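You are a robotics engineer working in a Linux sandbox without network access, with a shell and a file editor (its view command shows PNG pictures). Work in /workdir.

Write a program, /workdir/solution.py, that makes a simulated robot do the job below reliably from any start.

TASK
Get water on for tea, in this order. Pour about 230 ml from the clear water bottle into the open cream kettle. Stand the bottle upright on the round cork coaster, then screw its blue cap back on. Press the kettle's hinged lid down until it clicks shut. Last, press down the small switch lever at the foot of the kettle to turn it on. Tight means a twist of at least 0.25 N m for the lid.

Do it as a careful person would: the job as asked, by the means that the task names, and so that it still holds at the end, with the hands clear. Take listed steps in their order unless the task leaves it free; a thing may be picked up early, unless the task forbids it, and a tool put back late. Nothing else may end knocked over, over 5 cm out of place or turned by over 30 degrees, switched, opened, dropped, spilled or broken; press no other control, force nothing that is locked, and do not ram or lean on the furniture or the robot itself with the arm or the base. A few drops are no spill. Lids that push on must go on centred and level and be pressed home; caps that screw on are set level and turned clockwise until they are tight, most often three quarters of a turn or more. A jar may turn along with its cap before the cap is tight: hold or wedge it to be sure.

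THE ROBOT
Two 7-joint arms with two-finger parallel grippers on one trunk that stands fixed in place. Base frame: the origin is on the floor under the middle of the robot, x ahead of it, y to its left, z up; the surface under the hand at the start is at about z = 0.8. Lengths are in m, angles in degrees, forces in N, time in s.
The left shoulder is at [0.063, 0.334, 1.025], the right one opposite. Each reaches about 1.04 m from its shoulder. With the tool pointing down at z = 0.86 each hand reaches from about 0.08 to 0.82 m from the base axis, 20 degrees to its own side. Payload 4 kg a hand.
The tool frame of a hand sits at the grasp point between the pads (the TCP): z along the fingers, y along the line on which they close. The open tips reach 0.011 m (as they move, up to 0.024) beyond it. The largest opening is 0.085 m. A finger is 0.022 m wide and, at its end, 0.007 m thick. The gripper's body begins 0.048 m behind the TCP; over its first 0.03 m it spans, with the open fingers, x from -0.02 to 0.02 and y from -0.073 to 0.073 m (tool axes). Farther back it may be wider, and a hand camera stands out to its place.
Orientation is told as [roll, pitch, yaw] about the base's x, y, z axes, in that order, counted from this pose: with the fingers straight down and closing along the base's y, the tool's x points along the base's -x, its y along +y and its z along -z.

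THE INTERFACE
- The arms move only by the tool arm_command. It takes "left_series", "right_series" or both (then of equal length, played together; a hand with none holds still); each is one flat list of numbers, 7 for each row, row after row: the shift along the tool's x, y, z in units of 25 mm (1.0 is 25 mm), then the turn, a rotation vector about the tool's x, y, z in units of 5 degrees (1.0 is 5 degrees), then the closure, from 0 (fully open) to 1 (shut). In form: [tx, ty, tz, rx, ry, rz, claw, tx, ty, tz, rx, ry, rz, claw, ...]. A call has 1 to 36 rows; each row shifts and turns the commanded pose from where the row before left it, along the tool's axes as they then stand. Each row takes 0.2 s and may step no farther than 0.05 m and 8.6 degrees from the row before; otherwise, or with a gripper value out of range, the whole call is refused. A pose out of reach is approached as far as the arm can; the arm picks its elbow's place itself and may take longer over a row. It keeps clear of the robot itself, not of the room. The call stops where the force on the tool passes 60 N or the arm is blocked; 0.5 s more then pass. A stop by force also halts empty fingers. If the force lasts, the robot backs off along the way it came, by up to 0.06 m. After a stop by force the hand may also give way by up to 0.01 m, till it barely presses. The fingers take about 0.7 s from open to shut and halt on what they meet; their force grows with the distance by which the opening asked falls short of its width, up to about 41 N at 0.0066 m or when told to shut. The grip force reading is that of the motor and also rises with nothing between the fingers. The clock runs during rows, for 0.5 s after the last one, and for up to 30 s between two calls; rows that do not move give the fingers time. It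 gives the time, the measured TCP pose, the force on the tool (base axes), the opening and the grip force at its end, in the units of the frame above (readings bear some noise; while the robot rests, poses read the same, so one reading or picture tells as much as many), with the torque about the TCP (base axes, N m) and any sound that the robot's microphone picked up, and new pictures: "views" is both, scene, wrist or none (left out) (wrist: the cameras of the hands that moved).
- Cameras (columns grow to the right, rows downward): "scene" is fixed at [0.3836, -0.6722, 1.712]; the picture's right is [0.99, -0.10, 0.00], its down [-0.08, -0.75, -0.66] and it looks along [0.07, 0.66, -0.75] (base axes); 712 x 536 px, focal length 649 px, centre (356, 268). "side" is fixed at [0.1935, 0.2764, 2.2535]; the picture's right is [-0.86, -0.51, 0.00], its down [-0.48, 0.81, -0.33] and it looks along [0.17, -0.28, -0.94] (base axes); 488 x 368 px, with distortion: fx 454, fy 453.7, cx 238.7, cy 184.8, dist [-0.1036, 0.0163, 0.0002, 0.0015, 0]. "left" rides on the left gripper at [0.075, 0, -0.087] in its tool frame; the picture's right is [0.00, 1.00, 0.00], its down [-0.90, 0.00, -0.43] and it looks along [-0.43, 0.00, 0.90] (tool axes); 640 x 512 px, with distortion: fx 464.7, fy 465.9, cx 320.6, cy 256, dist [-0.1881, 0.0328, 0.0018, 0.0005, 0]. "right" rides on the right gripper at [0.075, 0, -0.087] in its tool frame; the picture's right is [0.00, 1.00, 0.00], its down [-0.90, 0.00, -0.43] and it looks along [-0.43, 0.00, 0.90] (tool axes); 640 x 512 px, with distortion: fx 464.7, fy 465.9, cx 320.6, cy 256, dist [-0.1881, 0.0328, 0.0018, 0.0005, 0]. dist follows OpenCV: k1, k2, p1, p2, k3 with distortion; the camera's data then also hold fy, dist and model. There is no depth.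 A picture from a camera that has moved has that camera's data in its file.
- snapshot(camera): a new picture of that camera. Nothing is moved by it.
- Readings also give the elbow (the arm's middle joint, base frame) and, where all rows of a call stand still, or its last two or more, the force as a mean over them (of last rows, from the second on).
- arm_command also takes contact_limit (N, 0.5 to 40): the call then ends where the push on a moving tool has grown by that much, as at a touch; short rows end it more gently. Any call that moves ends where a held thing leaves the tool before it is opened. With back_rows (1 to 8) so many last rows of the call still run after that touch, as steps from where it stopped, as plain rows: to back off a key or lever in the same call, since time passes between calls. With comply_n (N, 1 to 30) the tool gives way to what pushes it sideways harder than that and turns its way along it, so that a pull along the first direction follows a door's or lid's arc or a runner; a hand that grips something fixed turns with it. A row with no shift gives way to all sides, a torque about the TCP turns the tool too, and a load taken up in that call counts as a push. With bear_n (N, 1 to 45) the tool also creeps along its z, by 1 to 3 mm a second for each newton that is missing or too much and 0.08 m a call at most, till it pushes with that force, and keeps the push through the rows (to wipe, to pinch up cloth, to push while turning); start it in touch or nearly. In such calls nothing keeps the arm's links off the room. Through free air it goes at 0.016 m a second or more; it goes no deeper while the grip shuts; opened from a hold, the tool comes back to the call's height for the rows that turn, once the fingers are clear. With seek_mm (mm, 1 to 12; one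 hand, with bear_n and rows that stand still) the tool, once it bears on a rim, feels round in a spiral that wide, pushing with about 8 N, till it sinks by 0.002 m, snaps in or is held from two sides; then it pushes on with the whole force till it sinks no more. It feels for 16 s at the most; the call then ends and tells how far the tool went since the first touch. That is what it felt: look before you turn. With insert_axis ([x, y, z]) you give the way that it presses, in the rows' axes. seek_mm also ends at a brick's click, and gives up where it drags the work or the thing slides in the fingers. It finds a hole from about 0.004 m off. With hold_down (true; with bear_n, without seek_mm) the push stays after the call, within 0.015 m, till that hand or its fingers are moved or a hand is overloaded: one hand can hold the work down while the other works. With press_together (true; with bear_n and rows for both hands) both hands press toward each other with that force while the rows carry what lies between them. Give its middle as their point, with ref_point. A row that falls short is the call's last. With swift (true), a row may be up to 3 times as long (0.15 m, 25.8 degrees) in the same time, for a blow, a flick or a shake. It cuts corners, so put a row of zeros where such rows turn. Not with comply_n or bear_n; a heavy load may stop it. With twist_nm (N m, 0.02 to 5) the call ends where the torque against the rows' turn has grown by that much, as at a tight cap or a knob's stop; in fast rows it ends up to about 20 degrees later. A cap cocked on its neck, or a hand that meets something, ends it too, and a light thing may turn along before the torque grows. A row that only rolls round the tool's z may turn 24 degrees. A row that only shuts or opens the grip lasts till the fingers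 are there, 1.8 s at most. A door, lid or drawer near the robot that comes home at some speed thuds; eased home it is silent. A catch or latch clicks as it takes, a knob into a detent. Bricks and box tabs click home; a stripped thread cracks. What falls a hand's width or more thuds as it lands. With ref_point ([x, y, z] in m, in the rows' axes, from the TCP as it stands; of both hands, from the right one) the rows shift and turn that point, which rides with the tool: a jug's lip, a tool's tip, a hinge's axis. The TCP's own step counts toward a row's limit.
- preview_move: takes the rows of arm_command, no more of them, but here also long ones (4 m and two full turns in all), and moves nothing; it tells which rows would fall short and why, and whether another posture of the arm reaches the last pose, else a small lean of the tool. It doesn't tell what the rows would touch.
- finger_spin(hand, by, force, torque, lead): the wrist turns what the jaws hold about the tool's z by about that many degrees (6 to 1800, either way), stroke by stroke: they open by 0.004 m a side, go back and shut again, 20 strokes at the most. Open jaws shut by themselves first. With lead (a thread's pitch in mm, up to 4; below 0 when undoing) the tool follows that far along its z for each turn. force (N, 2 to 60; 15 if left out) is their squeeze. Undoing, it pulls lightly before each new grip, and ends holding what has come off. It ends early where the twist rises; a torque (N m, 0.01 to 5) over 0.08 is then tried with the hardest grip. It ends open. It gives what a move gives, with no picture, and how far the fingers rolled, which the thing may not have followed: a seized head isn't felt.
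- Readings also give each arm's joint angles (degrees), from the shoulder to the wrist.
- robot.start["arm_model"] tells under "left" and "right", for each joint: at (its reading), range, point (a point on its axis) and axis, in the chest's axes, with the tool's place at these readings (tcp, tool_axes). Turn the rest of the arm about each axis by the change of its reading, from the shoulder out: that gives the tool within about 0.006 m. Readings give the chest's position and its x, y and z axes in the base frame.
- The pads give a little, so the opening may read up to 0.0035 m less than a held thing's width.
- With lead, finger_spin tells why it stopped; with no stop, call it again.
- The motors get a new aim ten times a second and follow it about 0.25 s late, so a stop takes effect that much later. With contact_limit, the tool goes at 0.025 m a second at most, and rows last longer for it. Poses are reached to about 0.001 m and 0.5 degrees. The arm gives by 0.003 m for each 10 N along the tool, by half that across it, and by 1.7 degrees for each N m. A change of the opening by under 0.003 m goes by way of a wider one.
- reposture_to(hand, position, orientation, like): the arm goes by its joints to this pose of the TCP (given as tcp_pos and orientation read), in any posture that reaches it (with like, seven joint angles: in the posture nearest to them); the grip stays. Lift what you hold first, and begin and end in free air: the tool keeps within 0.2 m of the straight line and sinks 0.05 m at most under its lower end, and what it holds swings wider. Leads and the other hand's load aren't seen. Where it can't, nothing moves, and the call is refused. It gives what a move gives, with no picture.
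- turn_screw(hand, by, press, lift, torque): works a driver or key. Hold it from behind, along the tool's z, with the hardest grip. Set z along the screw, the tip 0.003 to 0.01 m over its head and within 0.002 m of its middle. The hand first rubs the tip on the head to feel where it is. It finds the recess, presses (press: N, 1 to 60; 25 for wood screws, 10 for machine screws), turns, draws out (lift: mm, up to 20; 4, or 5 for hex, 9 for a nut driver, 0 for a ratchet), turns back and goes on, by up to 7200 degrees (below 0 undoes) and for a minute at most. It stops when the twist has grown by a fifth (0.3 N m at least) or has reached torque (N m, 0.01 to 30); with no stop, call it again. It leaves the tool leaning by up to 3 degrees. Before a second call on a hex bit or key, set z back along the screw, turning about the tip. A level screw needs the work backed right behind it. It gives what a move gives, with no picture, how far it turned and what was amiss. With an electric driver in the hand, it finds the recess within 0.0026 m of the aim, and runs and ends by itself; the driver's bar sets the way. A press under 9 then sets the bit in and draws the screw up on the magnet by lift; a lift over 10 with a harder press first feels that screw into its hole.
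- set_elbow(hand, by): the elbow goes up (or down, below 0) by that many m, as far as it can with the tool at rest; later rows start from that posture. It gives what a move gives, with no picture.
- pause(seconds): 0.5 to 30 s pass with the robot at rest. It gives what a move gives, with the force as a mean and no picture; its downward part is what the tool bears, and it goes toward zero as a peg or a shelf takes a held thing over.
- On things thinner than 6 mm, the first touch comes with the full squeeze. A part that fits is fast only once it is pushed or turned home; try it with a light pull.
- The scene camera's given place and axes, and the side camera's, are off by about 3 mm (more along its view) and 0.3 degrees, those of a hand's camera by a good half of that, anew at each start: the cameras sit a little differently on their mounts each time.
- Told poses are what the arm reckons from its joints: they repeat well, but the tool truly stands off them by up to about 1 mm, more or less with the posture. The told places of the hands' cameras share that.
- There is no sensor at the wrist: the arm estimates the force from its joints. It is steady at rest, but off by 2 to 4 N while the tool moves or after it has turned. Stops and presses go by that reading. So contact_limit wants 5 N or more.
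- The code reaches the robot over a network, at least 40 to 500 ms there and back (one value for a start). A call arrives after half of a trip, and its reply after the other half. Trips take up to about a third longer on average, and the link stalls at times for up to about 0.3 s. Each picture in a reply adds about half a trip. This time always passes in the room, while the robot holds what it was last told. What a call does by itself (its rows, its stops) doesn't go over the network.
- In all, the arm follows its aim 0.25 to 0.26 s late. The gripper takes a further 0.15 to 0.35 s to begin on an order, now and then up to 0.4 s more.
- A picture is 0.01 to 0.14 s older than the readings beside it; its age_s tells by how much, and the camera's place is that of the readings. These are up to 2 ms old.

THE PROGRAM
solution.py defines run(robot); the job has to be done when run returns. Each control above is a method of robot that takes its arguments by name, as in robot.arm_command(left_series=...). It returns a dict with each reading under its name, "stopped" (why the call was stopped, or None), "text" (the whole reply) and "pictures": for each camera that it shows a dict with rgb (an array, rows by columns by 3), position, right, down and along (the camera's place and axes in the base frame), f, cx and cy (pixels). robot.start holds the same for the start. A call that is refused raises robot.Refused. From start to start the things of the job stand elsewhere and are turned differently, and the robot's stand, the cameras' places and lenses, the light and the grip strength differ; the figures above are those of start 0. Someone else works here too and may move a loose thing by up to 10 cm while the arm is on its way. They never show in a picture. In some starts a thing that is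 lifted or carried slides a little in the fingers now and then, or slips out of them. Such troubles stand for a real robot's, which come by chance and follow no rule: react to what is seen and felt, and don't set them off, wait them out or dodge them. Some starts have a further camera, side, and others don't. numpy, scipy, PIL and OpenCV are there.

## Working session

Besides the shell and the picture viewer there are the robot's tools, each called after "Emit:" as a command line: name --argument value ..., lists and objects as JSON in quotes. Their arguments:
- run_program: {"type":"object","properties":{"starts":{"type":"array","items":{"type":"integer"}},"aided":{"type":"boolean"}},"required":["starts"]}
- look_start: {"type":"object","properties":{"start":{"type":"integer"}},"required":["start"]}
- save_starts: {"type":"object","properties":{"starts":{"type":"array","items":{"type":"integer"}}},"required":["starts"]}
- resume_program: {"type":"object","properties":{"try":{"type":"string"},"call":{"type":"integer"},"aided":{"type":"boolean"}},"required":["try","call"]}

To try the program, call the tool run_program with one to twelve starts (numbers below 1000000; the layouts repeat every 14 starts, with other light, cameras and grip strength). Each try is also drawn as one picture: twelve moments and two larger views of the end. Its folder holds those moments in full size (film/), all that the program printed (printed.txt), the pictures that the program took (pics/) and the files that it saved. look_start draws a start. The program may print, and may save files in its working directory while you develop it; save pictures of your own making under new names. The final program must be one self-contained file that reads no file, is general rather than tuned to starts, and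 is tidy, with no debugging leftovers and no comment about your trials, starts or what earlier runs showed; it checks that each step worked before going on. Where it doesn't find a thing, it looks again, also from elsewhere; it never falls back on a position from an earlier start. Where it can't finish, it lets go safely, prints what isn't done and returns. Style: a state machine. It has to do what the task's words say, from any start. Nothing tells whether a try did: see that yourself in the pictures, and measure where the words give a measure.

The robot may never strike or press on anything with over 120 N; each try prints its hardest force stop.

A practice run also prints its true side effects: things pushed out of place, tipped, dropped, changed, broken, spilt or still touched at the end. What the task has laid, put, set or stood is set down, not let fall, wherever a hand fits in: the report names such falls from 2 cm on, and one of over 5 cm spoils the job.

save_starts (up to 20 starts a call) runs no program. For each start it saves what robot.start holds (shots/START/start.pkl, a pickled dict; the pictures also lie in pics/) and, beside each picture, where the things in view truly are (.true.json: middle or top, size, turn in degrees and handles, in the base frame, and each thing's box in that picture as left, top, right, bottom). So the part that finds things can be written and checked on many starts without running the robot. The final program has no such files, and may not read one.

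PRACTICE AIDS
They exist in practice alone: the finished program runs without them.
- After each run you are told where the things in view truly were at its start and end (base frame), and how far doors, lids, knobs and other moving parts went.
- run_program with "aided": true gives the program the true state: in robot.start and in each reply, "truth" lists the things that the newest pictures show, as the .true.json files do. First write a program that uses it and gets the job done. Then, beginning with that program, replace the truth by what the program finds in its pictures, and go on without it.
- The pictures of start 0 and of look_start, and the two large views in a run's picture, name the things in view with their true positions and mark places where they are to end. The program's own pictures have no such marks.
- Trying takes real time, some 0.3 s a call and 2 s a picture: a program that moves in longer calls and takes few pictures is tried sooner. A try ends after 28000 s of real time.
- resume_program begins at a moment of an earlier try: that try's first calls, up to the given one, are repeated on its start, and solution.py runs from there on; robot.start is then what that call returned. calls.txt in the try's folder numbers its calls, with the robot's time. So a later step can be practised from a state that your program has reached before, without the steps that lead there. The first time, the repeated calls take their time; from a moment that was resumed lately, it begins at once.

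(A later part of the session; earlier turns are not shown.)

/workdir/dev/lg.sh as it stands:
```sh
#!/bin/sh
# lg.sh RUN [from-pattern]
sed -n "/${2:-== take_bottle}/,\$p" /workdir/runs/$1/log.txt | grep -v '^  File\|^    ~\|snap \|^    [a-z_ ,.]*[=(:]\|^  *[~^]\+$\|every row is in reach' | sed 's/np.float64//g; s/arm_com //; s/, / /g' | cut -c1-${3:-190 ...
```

```bash
cd /workdir; dev/lg.sh 013_start0 | cut -c1-220 | tail -80; wc dev/src/*
```

```text
31 r t 72.3 [0.7141 -0.0337 0.9354] w 0.0853 q [4 49 -42 103 135 44 -124] F [2.4 4.0 1.4]  
    search ring_shape [ 0.714  -0.0343  1.001 ] fit 0.62 d [-0.1  0.   0. ]
33 r t 75.0 [0.7137 -0.0345 0.9361] w 0.0601 q [4 49 -42 103 135 45 -124] F [1.4 2.8 5.4]  
    search water_shape [ 0.7158 -0.0335  0.9398] fit 0.70 d [ 1.8  0.8 39.8]
    search ring_shape [0.0014 0.0003 0.0642] fit 0.77 d [ 1.4  0.3 -1.8]
    look_at_held_bottle [ 1.4     0.2625 64.2   ]
35 r t 77.3 [0.7093 -0.0357 0.9651] w 0.0601 q [3 45 -42 103 130 42 -121] F [1.7 4.4 -2.6]  
      TRUTH water bottle [0.712 -0.035 0.936] 0
    search ring_shape [-0.      0.0009  0.0655] fit 0.85 d [-0.   0.9 -0.5]
    look_at_held_bottle [-0.0375  0.9375 65.525 ]
37 r t 81.6 [0.5892 -0.0689 1.1298] w 0.0596 q [-1 12 -43 111 91 27 -98] F [2.1 2.0 -3.1]  
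      TRUTH water bottle [0.591 -0.068 1.098] 1
    search ring_shape [-0.0014  0.0008  0.063 ] fit 0.81 d [-1.4  0.8 -3. ]
    look_at_held_bottle [-1.35    0.8375 63.0125]
== pour after call 38 cpu 21
40 r t 86.1 [0.6241 -0.0978 1.135] w 0.0596 q [31 38 -33 69 78 95 -107] F [0.4 1.2 -3.2]  
      TRUTH water bottle [0.625 -0.099 1.103] 0
    search ring_shape [-0.0018  0.0006  0.063 ] fit 0.75 d [-1.8  0.6 -3. ]
    look_at_held_bottle [-1.8125  0.5625 62.9875]
42 r t 92.0 [0.5871 -0.1747 1.102] w 0.0601 q [-20 59 -107 121 119 105 -175] F [3.1 3.6 -3.5]  
43 r t 100.1 [0.5945 -0.1682 1.1029] w 0.0601 q [-16 80 -118 130 143 117 -176] F [4.9 4.3 -3.4]  
44 r t 102.3 [0.5963 -0.1681 1.1043] w 0.0601 q [-16 82 -118 131 146 117 -176] F [4.0 4.2 -2.2]  
45 r t 103.5 [0.5966 -0.1684 1.1042] w 0.0601 q [-16 82 -119 131 147 118 -175] F [4.4 5.6 -2.0]  ['right hand out of reach approached as far as the arm can: row 2 (row 2: joint 6 7 at its en
46 r t 104.7 [0.5966 -0.1684 1.1045] w 0.0601 q [-16 82 -119 131 147 118 -175] F [4.9 5.3 -2.2]  ['right hand out of reach approached as far as the arm can: row 2 (row 2: joint 6 7 at its en
47 pause r t 121.5 [0.5966 -0.1684 1.1045] w 0.0601 q [-16 82 -119 131 147 118 -175] F [3.8 4.2 -1.5] {'seconds': 16} 
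48 r t 127.6 [0.6231 -0.0987 1.1344] w 0.0596 q [22 45 -56 70 92 107 -109] F [1.3 2.0 -0.3]  
49 pause r t 129.4 [0.6232 -0.0988 1.1348] w 0.0596 q [22 45 -56 70 92 107 -109] F [0.5 1.8 -1.5] {'seconds': 1} 
    search ring_shape [-0.0034  0.0016  0.063 ] fit 0.74 d [-3.4  1.6 -3. ]
    look_at_held_bottle [-3.4375  1.6125 63.025 ]
    search water_shape [ 0.0012  0.0007 -0.0752] fit 0.84 d [  4.7  -0.9 -27.2]
== stand_bottle after call 50 cpu 22
51 l t 132.7 [0.2614 0.4587 1.1123] w 0.0853 q [45 -73 63 116 5 71 63] F [2.6 -6.4 -4.5]  
    search coaster_shape [0.4311 0.2576 0.8   ] fit 0.99 d [ 2.6 -2.7  0. ]
53 r t 137.1 [0.4336 -0.0987 1.1295] w 0.0596 q [-51 26 -123 130 92 58 -100] F [3.0 2.4 -0.7]  
54 set_elb r t 139.2 [0.4339 -0.0983 1.13] w 0.0596 q [-81 16 -137 130 88 37 -98] F [4.1 2.1 -0.6] {'by': 0.3} ['right hand out of reach approached as far as the arm can: row 1']
56 r t 144.4 [0.4332 0.2598 1.132] w 0.0596 q [-114 -21 -171 94 37 8 -44] F [2.8 2.8 -1.2]  
      TRUTH water bottle [0.434 0.261 1.101] 1
    search ring_shape [-0.0034  0.0009  0.0629] fit 0.44 d [-3.4  0.9 -3.1]
    look_at_held_bottle [-3.4     0.9375 62.8875]
    search water_shape [ 0.0002  0.0002 -0.0751] fit 0.85 d [  3.6  -0.8 -26.9]
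    search coaster_shape [0.4311 0.2576 0.8   ] fit 0.99 d [0. 0. 0.]
59 r t 150.1 [0.4335 0.2602 0.9572] w 0.0584 q [-94 -42 -140 107 24 -24 -46] F [2.4 3.9 -0.8]  
    search coaster_shape [0.4311 0.2576 0.8   ] fit 0.72 d [0. 0. 0.]
    search ring_shape [0.0042 0.0019 0.0441] fit 0.58 d [  4.2   1.9 -21.9]
    look_at_held_bottle [ 4.2     1.875  44.0625]
62 r t 154.0 [0.4343 0.2605 0.9436] w 0.0584 q [-94 -44 -139 107 22 -26 -46] F [2.0 -0.4 0.2] {'contact_limit': 6} ["stopped in row 11 (right hand): the force on the tool changed by as much 
63 r t 155.4 [0.4334 0.2605 0.9437] w 0.0848 q [-94 -44 -139 107 22 -26 -46] F [0.8 -0.9 1.7]  
64 r t 157.5 [0.3887 0.2069 0.9833] w 0.0848 q [-86 -34 -133 118 21 -26 -42] F [0.2 1.2 0.2]  
    search ring_shape [0.4329 0.2588 1.007 ] fit 0.64 d [-1.4 -1.7  0. ]
    search coaster_shape [0.4307 0.2579 0.8   ] fit 0.66 d [-0.3  0.3  0. ]
67 r t 164.2 [0.4208 -0.2492 1.2305] w 0.0848 q [-96 27 -152 109 56 69 -63] F [0.2 -1.0 0.1]  
68 l t 167.9 [0.4205 0.3597 1.2291] w 0.0853 q [-1 -26 5 111 -4 46 8] F [2.9 -7.1 -7.7]  
== take_cap after call 68 cpu 23
70 l t 171.8 [0.531 0.1701 1.0805] w 0.0491 q [7 27 -20 66 8 88 5] F [3.0 -4.5 -10.9]  
    search cap_shape [0.5315 0.1699 0.8   ] fit 1.00 d [ 1.  -1.1  0. ]
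72 l t 175.3 [0.5308 0.1708 0.9309] w 0.0491 q [7 33 -18 86 11 63 2] F [1.3 -5.6 -11.5]  
    search cap_shape [0.5312 0.1701 0.8   ] fit 1.00 d [-0.3  0.2  0. ]
74 l t 177.6 [0.5313 0.1697 0.8592] w 0.0491 q [8 38 -18 91 14 53 0] F [1.5 -6.2 -10.9]  
    search cap_shape [0.5306 0.1707 0.8   ] fit 1.00 d [-0.6  0.6  0. ]
76 l t 179.5 [0.5303 0.171 0.8257] w 0.0491 q [8 41 -17 93 15 48 -1] F [2.3 -5.6 -9.3]  
    search cap_shape [0.5298 0.1715 0.8   ] fit 1.00 d [-0.7  0.7  0. ]
78 l t 182.1 [0.5306 0.1706 0.8264] w 0.0315 q [8 41 -17 93 15 48 -1] F [2.4 -5.2 -9.2]  
79 l t 183.3 [0.53 0.1719 0.8455] w 0.0315 q [8 39 -17 92 14 51 0] F [4.1 -5.6 -8.9]  
    search cap_shape [0.5299 0.1733 0.8191] fit 0.85 d [0.6 0.5 0. ]
    look_at_held_cap [-0.0008 -0.0011  0.0264]
81 l t 186.6 [0.5295 0.1727 1.0799] w 0.0315 q [7 27 -20 67 9 88 5] F [4.3 -5.3 -9.8]  
    search cap_shape [0.5304 0.1746 1.0535] fit 0.93 d [1.  0.5 0. ]
    look_at_held_cap [-0.0002 -0.002   0.0264]
== screw_cap after call 82 cpu 23
83 l t 191.5 [0.4331 0.238 1.0796] w 0.0315 q [15 10 2 89 0 81 -103] F [1.1 -3.5 -7.5]  
85 r t 193.0 [0.4207 -0.2487 1.2307] w 0.0848 q [-96 27 -152 109 56 70 -64] F [0.4 -0.8 -1.3]  
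86 r t 199.1 [0.3396 0.146 0.9809] w 0.0848 q [28 51 -63 138 147 85 -136] F [2.3 -0.8 -1.0]  
      TRUTH lid [0.433 0.239 1.06] 0
    search ring_shape [0.4461 0.238  1.007 ] fit 0.22 d [ 13.1 -20.8   0. ]
!! SETBACK screw_cap the bottle is not to be seen
Traceback (most recent call last):
<run_path>.Setback: the bottle is not to be seen

  132   729  5467 dev/src/a_geometry.py
   75   371  3220 dev/src/b_view.py
  144   912  6879 dev/src/c_match.py
   87   473  4305 dev/src/d_clutter.py
  114   488  4940 dev/src/e_hand.py
  338  1602 15454 dev/src/f_job.py
  890  4575 40265 total
```

```bash
cd /workdir; cat dev/src/a_geometry.py dev/src/b_view.py dev/src/c_match.py
```

```text
"""Get water on for tea: pour, stand the bottle on its coaster, cap it, shut the kettle, switch it on.

run() steps through the states of Job. The things are found in the pictures of the two hand cameras
by their known shapes and colours; whatever else stands on the table is mapped by stereo and avoided.
Lengths are in m, angles in degrees, volumes in ml.
"""
import copy
import math
from collections import Counter
from enum import Enum
from functools import cached_property

import cv2
import numpy as np
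from scipy.spatial import cKDTree
from scipy.spatial.transform import Rotation

# ---------------------------------------------------------------- the things

POUR_ML = 230
CAP_TORQUE = 0.5

TABLE_Z = 0.8
TABLE_MIDDLE, TABLE_REACH = np.array([0.61, 0.075, TABLE_Z]), (0.35, 0.6, 0)
LANE_X = 0.40            # the hands cross the room here, in front of the wall shelf
UNDER_SHELF_Z = 1.08     # the highest that a hand pointing down may be beyond the lane

BOTTLE_RADIUS, BOTTLE_HEIGHT, GRIP_HEIGHT = 0.032, 0.213, 0.135
BOTTLE_INSIDE = ([0.0015, 0.008, 0.133, 0.14, 0.192, 0.213], [0.025, 0.0305, 0.0305, 0.0295, 0.0115, 0.011])
RING_RADIUS, RING_HEIGHT = 0.0156, 0.201
CAP_RADIUS, CAP_HEIGHT, CAP_GRIP_HEIGHT = 0.016, 0.013, 0.026
COASTER_RADIUS, COASTER_HEIGHT = 0.05, 0.006

# The kettle's frame: on the table under its axis, x toward the spout, z up.
KETTLE_HEIGHT = 0.21
LID_HINGE = np.array([-0.064, 0.0, 0.215])
LID_KNOB = np.array([0.011, 0.0, 0.243])
SWITCH_HEADING, SWITCH_RADIUS, SWITCH_HEIGHT = 120, 0.116, 0.042

# ---------------------------------------------------------------- geometry

UP = np.array([0.0, 0.0, 1.0])
FINGERS_DOWN = np.diag([-1.0, 1.0, -1.0])
CAMERA_MOUNT = np.array([0.075, 0.0, -0.087])
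CAMERA_PITCH = 25.5


def turn(axis, degrees):
    return Rotation.from_rotvec(np.radians(degrees) * np.asarray(axis, float)).as_matrix()


def turn_between(axes, other):
    """The rotation vector, in degrees and in the first frame, that leads to the second."""
    return Rotation.from_matrix(axes.T @ other).as_rotvec(degrees=True)


def level(heading):
    """The level unit vector (or vectors) of a heading; 0 is ahead, 90 is to the left."""
    angle = np.radians(heading)
    return np.stack([np.cos(angle), np.sin(angle), np.zeros_like(angle)], axis=-1)


def heading_of(vector):
    return math.degrees(math.atan2(vector[1], vector[0]))


def aim(heading, dip):
    """Tool axes with the fingers pointing along a heading, dipped below level, and the camera on top."""
    sin, cos = math.sin(math.radians(dip)), math.cos(math.radians(dip))
    along, top = cos * level(heading) - sin * UP, sin * level(heading) + cos * UP
    return np.column_stack([top, np.cross(along, top), along])


def camera_pose(place, heading, dip):
    """The tool pose that puts the hand's camera at a place, looking along a heading and dip."""
    axes = aim(heading, dip - CAMERA_PITCH)
    return np.asarray(place, float) - axes @ CAMERA_MOUNT, axes


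def looking_at(target, heading, dip, distance):
    return camera_pose(target - distance * aim(heading, dip)[:, 2], heading, dip)


def between(start, end, step, swing):
    """Poses on the straight way from one pose to another, at most a step and a swing apart."""
    shift, rotation = end[0] - start[0], turn_between(start[1], end[1])
    count = max(1, math.ceil(max(np.linalg.norm(shift) / step, np.linalg.norm(rotation) / swing)))
    return [(start[0] + share * shift, start[1] @ turn(rotation, share)) for share in np.arange(1, count + 1) / count]


def apart(place, other):
    """The level distance between two places."""
    return math.hypot(place[0] - other[0], place[1] - other[1])


def hand_spheres(opening):
    """Spheres (x, y, z, radius) in the tool frame that cover a hand with that finger opening."""
    reach = np.interp(opening, [0.03, 0.06, 0.085], [0.024, 0.02, 0.011])
    knuckle = np.interp(opening, [0.03, 0.085], [0.052, 0.06])
    pad = opening / 2 + 0.005
    spheres = [(0, 0, z, 0.04) for z in (-0.09, -0.12, -0.15)]
    spheres += [(0, 0, z, 0.048) for z in np.arange(-0.18, -0.36, -0.03)]
    spheres += [(-0.037, 0, -0.1, 0.022), (0.08, 0, -0.1, 0.021)]
    for side in (-1, 1):
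        spheres += [(x, side * pad, reach - z, 0.007) for x in (-0.005, 0.005) for z in (0.006, 0.018, 0.03)]
        spheres += [(0, side * (pad + 0.008), reach - 0.042, 0.016), (0, side * knuckle, -0.055, 0.017),
                    (0, side * knuckle, -0.075, 0.017), (0.055, side * 0.026, -0.148, 0.022)]
    return np.array(spheres)


# ---------------------------------------------------------------- water

SLICE = 0.0002
SLICE_HEIGHTS = np.arange(BOTTLE_INSIDE[0][0], BOTTLE_HEIGHT, SLICE)
SLICE_RADII = np.interp(SLICE_HEIGHTS, *BOTTLE_INSIDE)
LIP_HEAD = 0.003


def volume_below(height):
    """The water in the upright bottle when it stands that high."""
    return 1e6 * SLICE * math.pi * (SLICE_RADII[SLICE_HEIGHTS < height] ** 2).sum()


def tilt_that_keeps(volume):
    """The tilt at which the bottle has all but stopped running with that much left in it."""
    tilts = np.arange(100.0, 55.0, -0.25)
    angles = np.radians(tilts)[:, None]
    depth = (LIP_HEAD + (BOTTLE_HEIGHT - SLICE_HEIGHTS) * np.cos(angles)) / np.sin(angles)
    chord = np.clip((SLICE_RADII[-1] - depth) / SLICE_RADII, -1, 1)
    kept = 1e6 * SLICE * (SLICE_RADII ** 2 * (np.arccos(chord) - chord * np.sqrt(1 - chord ** 2))).sum(axis=1)
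    return float(np.interp(volume, kept, tilts))


# ---------------------------------------------------------------- pictures

class View:
    """A picture of a hand's camera, with the means to look up points of the room in it."""

    def __init__(self, picture, opening):
        self.rgb = np.asarray(picture["rgb"], np.float32)
        self.origin = np.array(picture["position"], float)
        self.axes = Rotation.from_matrix(np.column_stack([picture[k] for k in ("right", "down", "along")])).as_matrix()
        self.focal = np.array([picture["f"], picture.get("fy", picture["f"])], float)
        self.centre = np.array([picture["cx"], picture["cy"]], float)
        self.dist = np.array(picture.get("dist", [0] * 5), float)
        self.free = self._not_fingers(opening)

    def _not_fingers(self, opening):
        tool_to_camera = np.array([[0, 1, 0], [-1, 0, 0], [0, 0, 1]]) @ turn([0, 1, 0], CAMERA_PITCH)
        free = np.ones(self.rgb.shape[:2], np.float32)
        for *centre, radius in hand_spheres(opening):
            local = tool_to_camera @ (centre - CAMERA_MOUNT)
            if centre[2] > -0.06:
                column, row = self._pixels(local, clip=False)
                cv2.circle(free, (int(column), int(row)), int(1.2 * self.focal[0] * radius / local[2]), 0, -1)
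        return free

    def _pixels(self, local, clip=True):
        x, y = (local[..., i] / np.maximum(local[..., 2], 1e-6) for i in (0, 1))
        k1, k2, p1, p2, k3 = self.dist
        r2 = np.minimum(x * x + y * y, 1.5)
        gain = 1 + r2 * (k1 + r2 * (k2 + r2 * k3))
        bent = np.stack([x * gain + 2 * p1 * x * y + p2 * (r2 + 2 * x * x),
                         y * gain + 2 * p2 * x * y + p1 * (r2 + 2 * y * y)], axis=-1)
        return np.clip(bent * self.focal + self.centre, -1e4, 1e4)

    def in_frame(self, origin, axes):
        """The same picture for points told in another frame."""
        view = copy.copy(self)
        view.origin, view.axes = axes.T @ (self.origin - origin), axes.T @ self.axes
        return view

    def project(self, points):
        return self._pixels((np.asarray(points) - self.origin) @ self.axes)

    def sample(self, channel, points):
        """A channel's values where the points are seen; NaN outside the picture or behind the fingers."""
        pixels = self.project(points).astype(np.float32)
        grid = pixels.reshape(len(pixels), -1, 2)
        values = cv2.remap(channel, grid, None, cv2.INTER_LINEAR)
        seen = cv2.remap(self.free, grid, None, cv2.INTER_LINEAR) > 0.99
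        return np.where(seen, values, np.nan).reshape(pixels.shape[:-1])

    @cached_property
    def logs(self):
        return np.log(cv2.GaussianBlur(self.rgb, (0, 0), 0.7) + 8)

    @cached_property
    def light(self):
        return self.logs.mean(axis=2)

    @cached_property
    def blue(self):
        return self.logs[..., 2] - (self.logs[..., 0] + self.logs[..., 1]) / 2

    @cached_property
    def cork(self):
        return cv2.GaussianBlur(self.light / 2 - self.blue, (0, 0), 1.0)

    @cached_property
    def soft(self):
        return cv2.GaussianBlur(self.light, (0, 0), 0.8)

    @cached_property
    def cool(self):
        return cv2.GaussianBlur(self.logs[..., 2] - self.logs[..., 0], (0, 0), 0.8)


# ---------------------------------------------------------------- finding things

class Marks:
    """Probes on a thing, in its own frame: a channel is higher at each high point than at its low points.

    A probe counts only from the side that its normal faces; a zero normal faces all sides.
    """

    def __init__(self, channel, contrast, high, lows, normals=None):
        self.channel, self.contrast = channel, contrast
        self.points = np.array([high, *lows], np.float32)
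        self.normals = np.zeros_like(high) if normals is None else normals

    def agreement(self, view, places, axes):
        """For each place of the thing: the summed agreement (-1 to 1 a probe), and the probes seen and facing."""
        points, normals = self.points @ axes.T, self.normals @ axes.T
        facing = (view.origin - places) @ normals.T >= (points[0] * normals).sum(axis=1)
        values = view.sample(getattr(view, self.channel), places[:, None, None] + points)
        step = np.clip((values[:, 0] - values[:, 1:].max(axis=1)) / self.contrast, -1, 1)
        seen = facing & np.isfinite(step)
        return np.array([np.where(seen, step, 0).sum(axis=1), seen.sum(axis=1), facing.sum(axis=1)])


def score(shape, views, places, axes=np.eye(3), doubt=0.0):
    """How well a shape (a list of Marks) fits each place, from -1 to 1; few views count for less by the doubt."""
    places = np.atleast_2d(places)
    total, weight = np.zeros(len(places)), np.zeros(len(places))
    for view in views:
        pixels = view.project(places + axes @ shape[0].points[0].mean(axis=0))
        near = np.flatnonzero((np.abs(pixels - view.centre) < 1.3 * view.centre).all(axis=1))
        for chunk in np.array_split(near, len(near) // 4000 + 1) if len(near) else []:
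            agreed, seen, facing = sum(marks.agreement(view, places[chunk], axes) for marks in shape)
            total[chunk] += agreed / np.maximum(facing, 1)
            weight[chunk] += seen / np.maximum(facing, 1)
    return total / np.maximum(weight + doubt, 0.7)


def grid(centre, reach, pitch):
    """Places on a grid round a centre, out to a reach along x, y and z."""
    lines = (pitch * np.arange(-round(r / pitch), round(r / pitch) + 1) for r in reach)
    return centre + np.stack(np.meshgrid(*lines), axis=-1).reshape(-1, 3)


def refine(thing, views, place, margin, free, axes):
    """Moves a thing along the free axes to its best fit, with probes ever closer to its edges."""
    finest = max(0.0004, 1.5 * min(np.linalg.norm(view.origin - place) / view.focal[0] for view in views))
    while True:
        shape = thing(margin)
        for _ in range(4):
            places = grid(place, 0.75 * margin * free, margin / 4)
            place, before = places[score(shape, views, places, axes).argmax()], place
            if np.abs(place - before).max() < 0.6 * margin:
                break
        if margin <= finest:
            return place
        margin = max(margin / 2, finest)


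def search(thing, views, centre, reach, margin, axes=np.eye(3)):
    """The place round a centre that fits a thing best, and its score."""
    shape, doubt = thing(margin), 0.15 * (len(views) - 1)
    places = grid(centre, reach, margin)
    scores = score(shape, views, places, axes, doubt)
    found, enough = [], 0.7 * scores.max()
    while len(found) < 3 and scores.max() >= enough:
        peak = places[scores.argmax()]
        scores[np.linalg.norm(places - peak, axis=1) < 4 * margin] = -1
        place = refine(thing, views, peak, margin, np.sign(reach), axes)
        found.append((place, score(shape, views, place, axes, doubt)[0]))
    return max(found, key=lambda entry: entry[1], default=(centre, 0.0))


def outline(channel, contrast, radius, bottom, top, margin, count=16):
    """The outline of an upright cylinder seen from above: its near bottom edge and its far top edge."""
    out = np.tile(level(np.arange(count) * 360 / count), (2, 1))
    side = np.repeat([[1], [-1]], count, axis=0)
    edge = radius * out + np.where(side > 0, bottom, top) * UP
    return Marks(channel, contrast, edge - margin * out, [edge + margin * out], side * out)


def cap_shape(margin):
    return [outline("blue", 0.6, CAP_RADIUS, 0, CAP_HEIGHT, margin)]


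def coaster_shape(margin):
    return [outline("cork", 0.5, COASTER_RADIUS, 0, COASTER_HEIGHT, margin, 24)]


def ring_shape(margin):
    """The blue ring on the bottle's neck, about its own middle: one line from afar, two edges from close by."""
    count = 12 if margin > 0.002 else 24
    out = np.tile(level(np.arange(count) * 360 / count), (2, 1))
    side = np.repeat([[1], [-1]], count, axis=0)
    away = out - side * UP
    outer, inner = RING_RADIUS * out - 0.002 * side * UP, 0.0133 * out + 0.002 * side * UP
    if margin > 0.002:
        return [Marks("blue", 0.25, (outer + inner) / 2, [outer + margin * away, inner - margin * away], side * out)]
    return [Marks("blue", 0.4, edge - step * away, [edge + step * away], side * out)
            for edge, step in ((outer, 0.7 * margin), (inner, -0.7 * margin))]


def kettle_foot(margin):
    out = level(np.arange(0, 360, 15))
    edge = 0.08 * out + 0.036 * UP
    return [Marks("light", 1.0, edge - margin * out, [edge + margin * out], out)]


def kettle_rim(margin):
    out = level(np.r_[45:140:15, -45:-140:-15])
    edge = 0.0555 * out + KETTLE_HEIGHT * UP
    return [Marks("light", 0.7, edge + min(margin, 0.003) * out, [edge - margin * out])]


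def kettle_gauge(margin):
    out, across = level(78.3), level(168.3)
    middle = np.linspace(0.075 * out + 0.066 * UP, 0.065 * out + 0.153 * UP, 8)
    side = np.repeat([across, -across], 8, axis=0)
    edge = np.tile(middle, (2, 1)) + 0.0124 * side
    return [Marks("light", 0.7, edge + margin * side, [edge - margin * side], np.tile(out, (16, 1)))]


def water_shape(margin):
    out = level(np.arange(0, 360, 6))
    return [Marks("cool", 0.08, (0.0302 - margin) * out, [(0.0302 + margin) * out])]


def find_kettle(views, centre, reach, lid_open):
    """The kettle's place and heading, and its score."""
    def body(margin):
        return kettle_foot(margin) + [outline("light", -0.7, 0.0555 if lid_open else 0.063, KETTLE_HEIGHT, KETTLE_HEIGHT, margin)]

    def whole(margin):
        return kettle_foot(margin) + kettle_gauge(margin) + (kettle_rim(margin) if lid_open else [])

    def best_heading(headings, margin):
        return max(headings, key=lambda heading: score(kettle_gauge(margin), views, place, turn(UP, heading), 1)[0])

    place, fit = search(body, views, centre, reach, 0.006)
    heading = best_heading(np.arange(-180, 180, 3), 0.004)
    place = refine(whole, views, place, 0.004, np.array([1, 1, 0]), turn(UP, heading))
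    heading = best_heading(heading + np.arange(-4, 4.1, 0.5), 0.002)
    return place, heading, min(fit, score(kettle_gauge(0.003), views, place, turn(UP, heading))[0])
```

```bash
cd /workdir; cat dev/src/d_clutter.py dev/src/e_hand.py
```

```text
# ---------------------------------------------------------------- mapping the clutter

FLAT_CAMERA = np.array([[230.0, 0, 175], [0, 230, 135], [0, 0, 1]])
FLAT_SIZE = (350, 270)


def stereo_points(view, others):
    """Points of the room at which other views match a view's texture, found by a sweep through depth."""
    rays = np.dstack([*np.meshgrid(*map(np.arange, FLAT_SIZE)), np.ones(FLAT_SIZE[::-1])])
    rays = rays @ np.linalg.inv(FLAT_CAMERA).T
    flat = [each.sample(each.soft, each.origin + rays @ each.axes.T) for each in (view, *others)]
    rays = rays @ view.axes.T

    def window(image):
        return cv2.boxFilter(image, -1, (5, 5))

    def moments(image):
        whole = window(np.isfinite(image).astype(np.float32)) > 0.99
        image = cv2.patchNaNs(image.copy(), 0)
        mean = window(image)
        return image, mean, whole / np.sqrt(np.abs(window(image * image) - mean * mean) + 3e-4)

    image, mean, gain = moments(flat[0])
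    nearness = np.linspace(1 / 0.85, 1 / 0.2, 120)
    fits = np.empty((len(nearness), *image.shape), np.float32)
    for fit, inverse in zip(fits, nearness):
        first = second = np.zeros_like(image)
        for other, picture in zip(others, flat[1:]):
            plane = other.axes.T @ (view.axes + inverse * np.outer(view.origin - other.origin, UP))
            warped = cv2.warpPerspective(picture, FLAT_CAMERA @ plane @ np.linalg.inv(FLAT_CAMERA), FLAT_SIZE,
                                         flags=cv2.INTER_LINEAR | cv2.WARP_INVERSE_MAP, borderValue=np.nan)
            image2, mean2, gain2 = moments(warped)
            match = (window(image * image2) - mean * mean2) * gain * gain2
            first, second = np.maximum(first, match), np.maximum(second, np.minimum(first, match))
        fit[:] = (first + second) / 2
    best, top = fits.argmax(axis=0), fits.max(axis=0)
    fits[np.abs(np.arange(len(nearness), dtype=np.int16)[:, None, None] - best.astype(np.int16)) <= 4] = 0
    sure = (top > 0.75) & (top > fits.max(axis=0) + 0.05)
    return view.origin + rays[sure] / nearness[best[sure], None]


def map_clutter(sweeps):
    """The points above the table on which at least three views agree; a sweep is one camera's row of views."""
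    clouds = []
    for views in sweeps:
        for view in views:
            others = sorted(views, key=lambda other: np.linalg.norm(other.origin - view.origin))[1:4]
            points = stereo_points(view, others)
            clouds.append(points[points[:, 2] > TABLE_Z + 0.025])
    points = np.vstack(clouds)
    votes = sum(cKDTree(cloud).query(points, distance_upper_bound=0.005)[0] < np.inf for cloud in clouds)
    cells = np.unique(np.round(points[votes >= 3] / 0.004), axis=0) * 0.004
    return cells[cKDTree(cells).query_ball_point(cells, 0.013, return_length=True) >= 16]


class Clutter:
    """What stands on the table, as columns under the mapped points, and the wall behind them."""

    def __init__(self, points):
        self.points = points
        self.wall_x = np.percentile(points[:, 0], 98) if len(points) else np.inf

    def remove(self, place, radius, height):
        inside = np.linalg.norm((self.points - place)[:, :2], axis=1) < radius
        self.points = self.points[~(inside & (self.points[:, 2] < place[2] + height))]
        self.__dict__.pop("columns", None)

    def add(self, points):
        self.points = np.vstack([self.points, points])
        self.__dict__.pop("columns", None)

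    @cached_property
    def columns(self):
        layers = [self.points, [[0, 0, 0]]]
        for height in np.arange(TABLE_Z + 0.02, 1.2, 0.008):
            feet = np.unique(self.points[self.points[:, 2] > height, :2], axis=0)
            layers.append(np.column_stack([feet, np.full(len(feet), height)]))
        return cKDTree(np.vstack(layers))

    def clearance(self, poses, spheres):
        """The least room that the spheres of a hand have on the way through these poses."""
        way = poses[:1] + [pose for start, end in zip(poses, poses[1:]) for pose in between(start, end, 0.02, 10)]
        centres = np.array([place + spheres[:, :3] @ axes.T for place, axes in way])
        room = np.minimum(self.columns.query(centres, distance_upper_bound=0.1)[0], self.wall_x - centres[..., 0])
        return (room - spheres[:, 3]).min()


# ---------------------------------------------------------------- the hands

class Setback(Exception):
    """A step did not come out as it should."""


def require(condition, complaint):
    if not condition:
        raise Setback(complaint)


class Hand:
    """One arm, moved through poses: pairs of the TCP's place and the tool's axes in the base frame."""

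    def __init__(self, robot, side):
        self.robot, self.side = robot, side
        self.outward = 1 if side == "left" else -1
        self.home = (np.array([LANE_X + 0.02, 0.36 * self.outward, 1.23]), aim(0, 40))
        self.closure, self.clicks = 0.0, 0
        self.note(robot.start)

    def note(self, reply):
        self.place = np.array(reply[f"{self.side}_tcp_pos"], float)
        orientation = Rotation.from_euler("xyz", reply[f"{self.side}_orientation"], degrees=True)
        self.axes = orientation.as_matrix() @ FINGERS_DOWN
        self.opening = reply[f"{self.side}_gripper_width"]
        self.clicks += any("heard" in line and "click" in line for line in reply.get("text", "").splitlines())
        return reply

    @property
    def pose(self):
        return self.place, self.axes

    def in_tool(self, point):
        return self.axes.T @ (point - self.place)

    def in_room(self, point):
        return self.place + self.axes @ point

    def _series(self, poses, step, swing):
        rows, last = [], self.pose
        for target in poses:
            for pose in between(last, target, step, swing):
                shift, rotation = last[1].T @ (pose[0] - last[0]), turn_between(last[1], pose[1])
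                rows += [*(shift / 0.025), *(rotation / 5), self.closure]
                last = pose
        return [float(value) for value in rows]

    def _play(self, series, **limits):
        """Plays rows and tells why they were stopped, if they were."""
        for first in range(0, len(series), 36 * 7):
            part = {f"{self.side}_series": series[first:first + 36 * 7]}
            stopped = self.note(self.robot.arm_command(**part, **limits))["stopped"]
            if stopped:
                return stopped
        return None

    def can_reach(self, poses):
        preview = self.robot.preview_move(**{f"{self.side}_series": self._series(poses, 1.0, 180)})
        return "every row is in reach" in preview["text"]

    def is_at(self, pose, tolerance):
        return (np.linalg.norm(pose[0] - self.place) < tolerance
                and np.linalg.norm(turn_between(self.axes, pose[1])) < 400 * tolerance)

    def move(self, *poses, step=0.035, swing=7.0, within=0.006, **limits):
        """Goes through the poses in free air and makes sure of the last one."""
        for _ in range(3):
            stopped = self._play(self._series(poses, step, swing), **limits)
            require(not stopped, f"the {self.side} hand was stopped: {stopped}")
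            if self.is_at(poses[-1], within):
                return
            require(self.is_at(poses[-1], 0.02), f"the {self.side} hand fell short of its aim")
            poses = poses[-1:]
        require(self.is_at(poses[-1], 0.008), f"the {self.side} hand fell short of its aim")

    def touch(self, shift, force, step=0.002):
        """Shifts slowly till the push has grown by that force, and tells whether it did."""
        return bool(self._play(self._series([(self.place + shift, self.axes)], step, 1), contact_limit=force))

    def hold_still(self, rows, **limits):
        return self._play(([0.0] * 6 + [self.closure]) * rows, **limits)

    def grip(self, closure):
        self.closure = closure
        self.hold_still(1)
        return self.opening

    def wait(self, seconds):
        self.note(self.robot.pause(seconds=seconds))

    def raise_elbow(self):
        self.note(self.robot.set_elbow(hand=self.side, by=0.3))

    def look(self):
        return View(self.robot.snapshot(camera=self.side)["pictures"][self.side], self.opening)

    def take_home_posture(self):
        place, axes = self.home
        orientation = Rotation.from_matrix(axes @ FINGERS_DOWN).as_euler("xyz", degrees=True)
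        self.note(self.robot.reposture_to(hand=self.side, position=place.tolist(), orientation=orientation.tolist(),
                                          like=[0, -27, 0, 113, 0, 44, 0]))
        require(self.is_at(self.home, 0.02), f"the {self.side} hand did not get home")

    def go_home(self, y=None):
        """Rises out of whatever is near, comes forward to the lane and goes along it."""
        place, axes = self.pose
        height = UNDER_SHELF_Z if axes[2, 2] < -0.8 else 1.16
        above = np.array([place[0], place[1], max(place[2], height)])
        lane = np.array([min(place[0], LANE_X + 0.02), place[1], above[2]])
        goal = self.home[0] if y is None else np.array([self.home[0][0], y, self.home[0][2]])
        self.move((above, axes), (lane, axes), (np.array([*lane[:2], goal[2]]), axes), (goal, self.home[1]))
```

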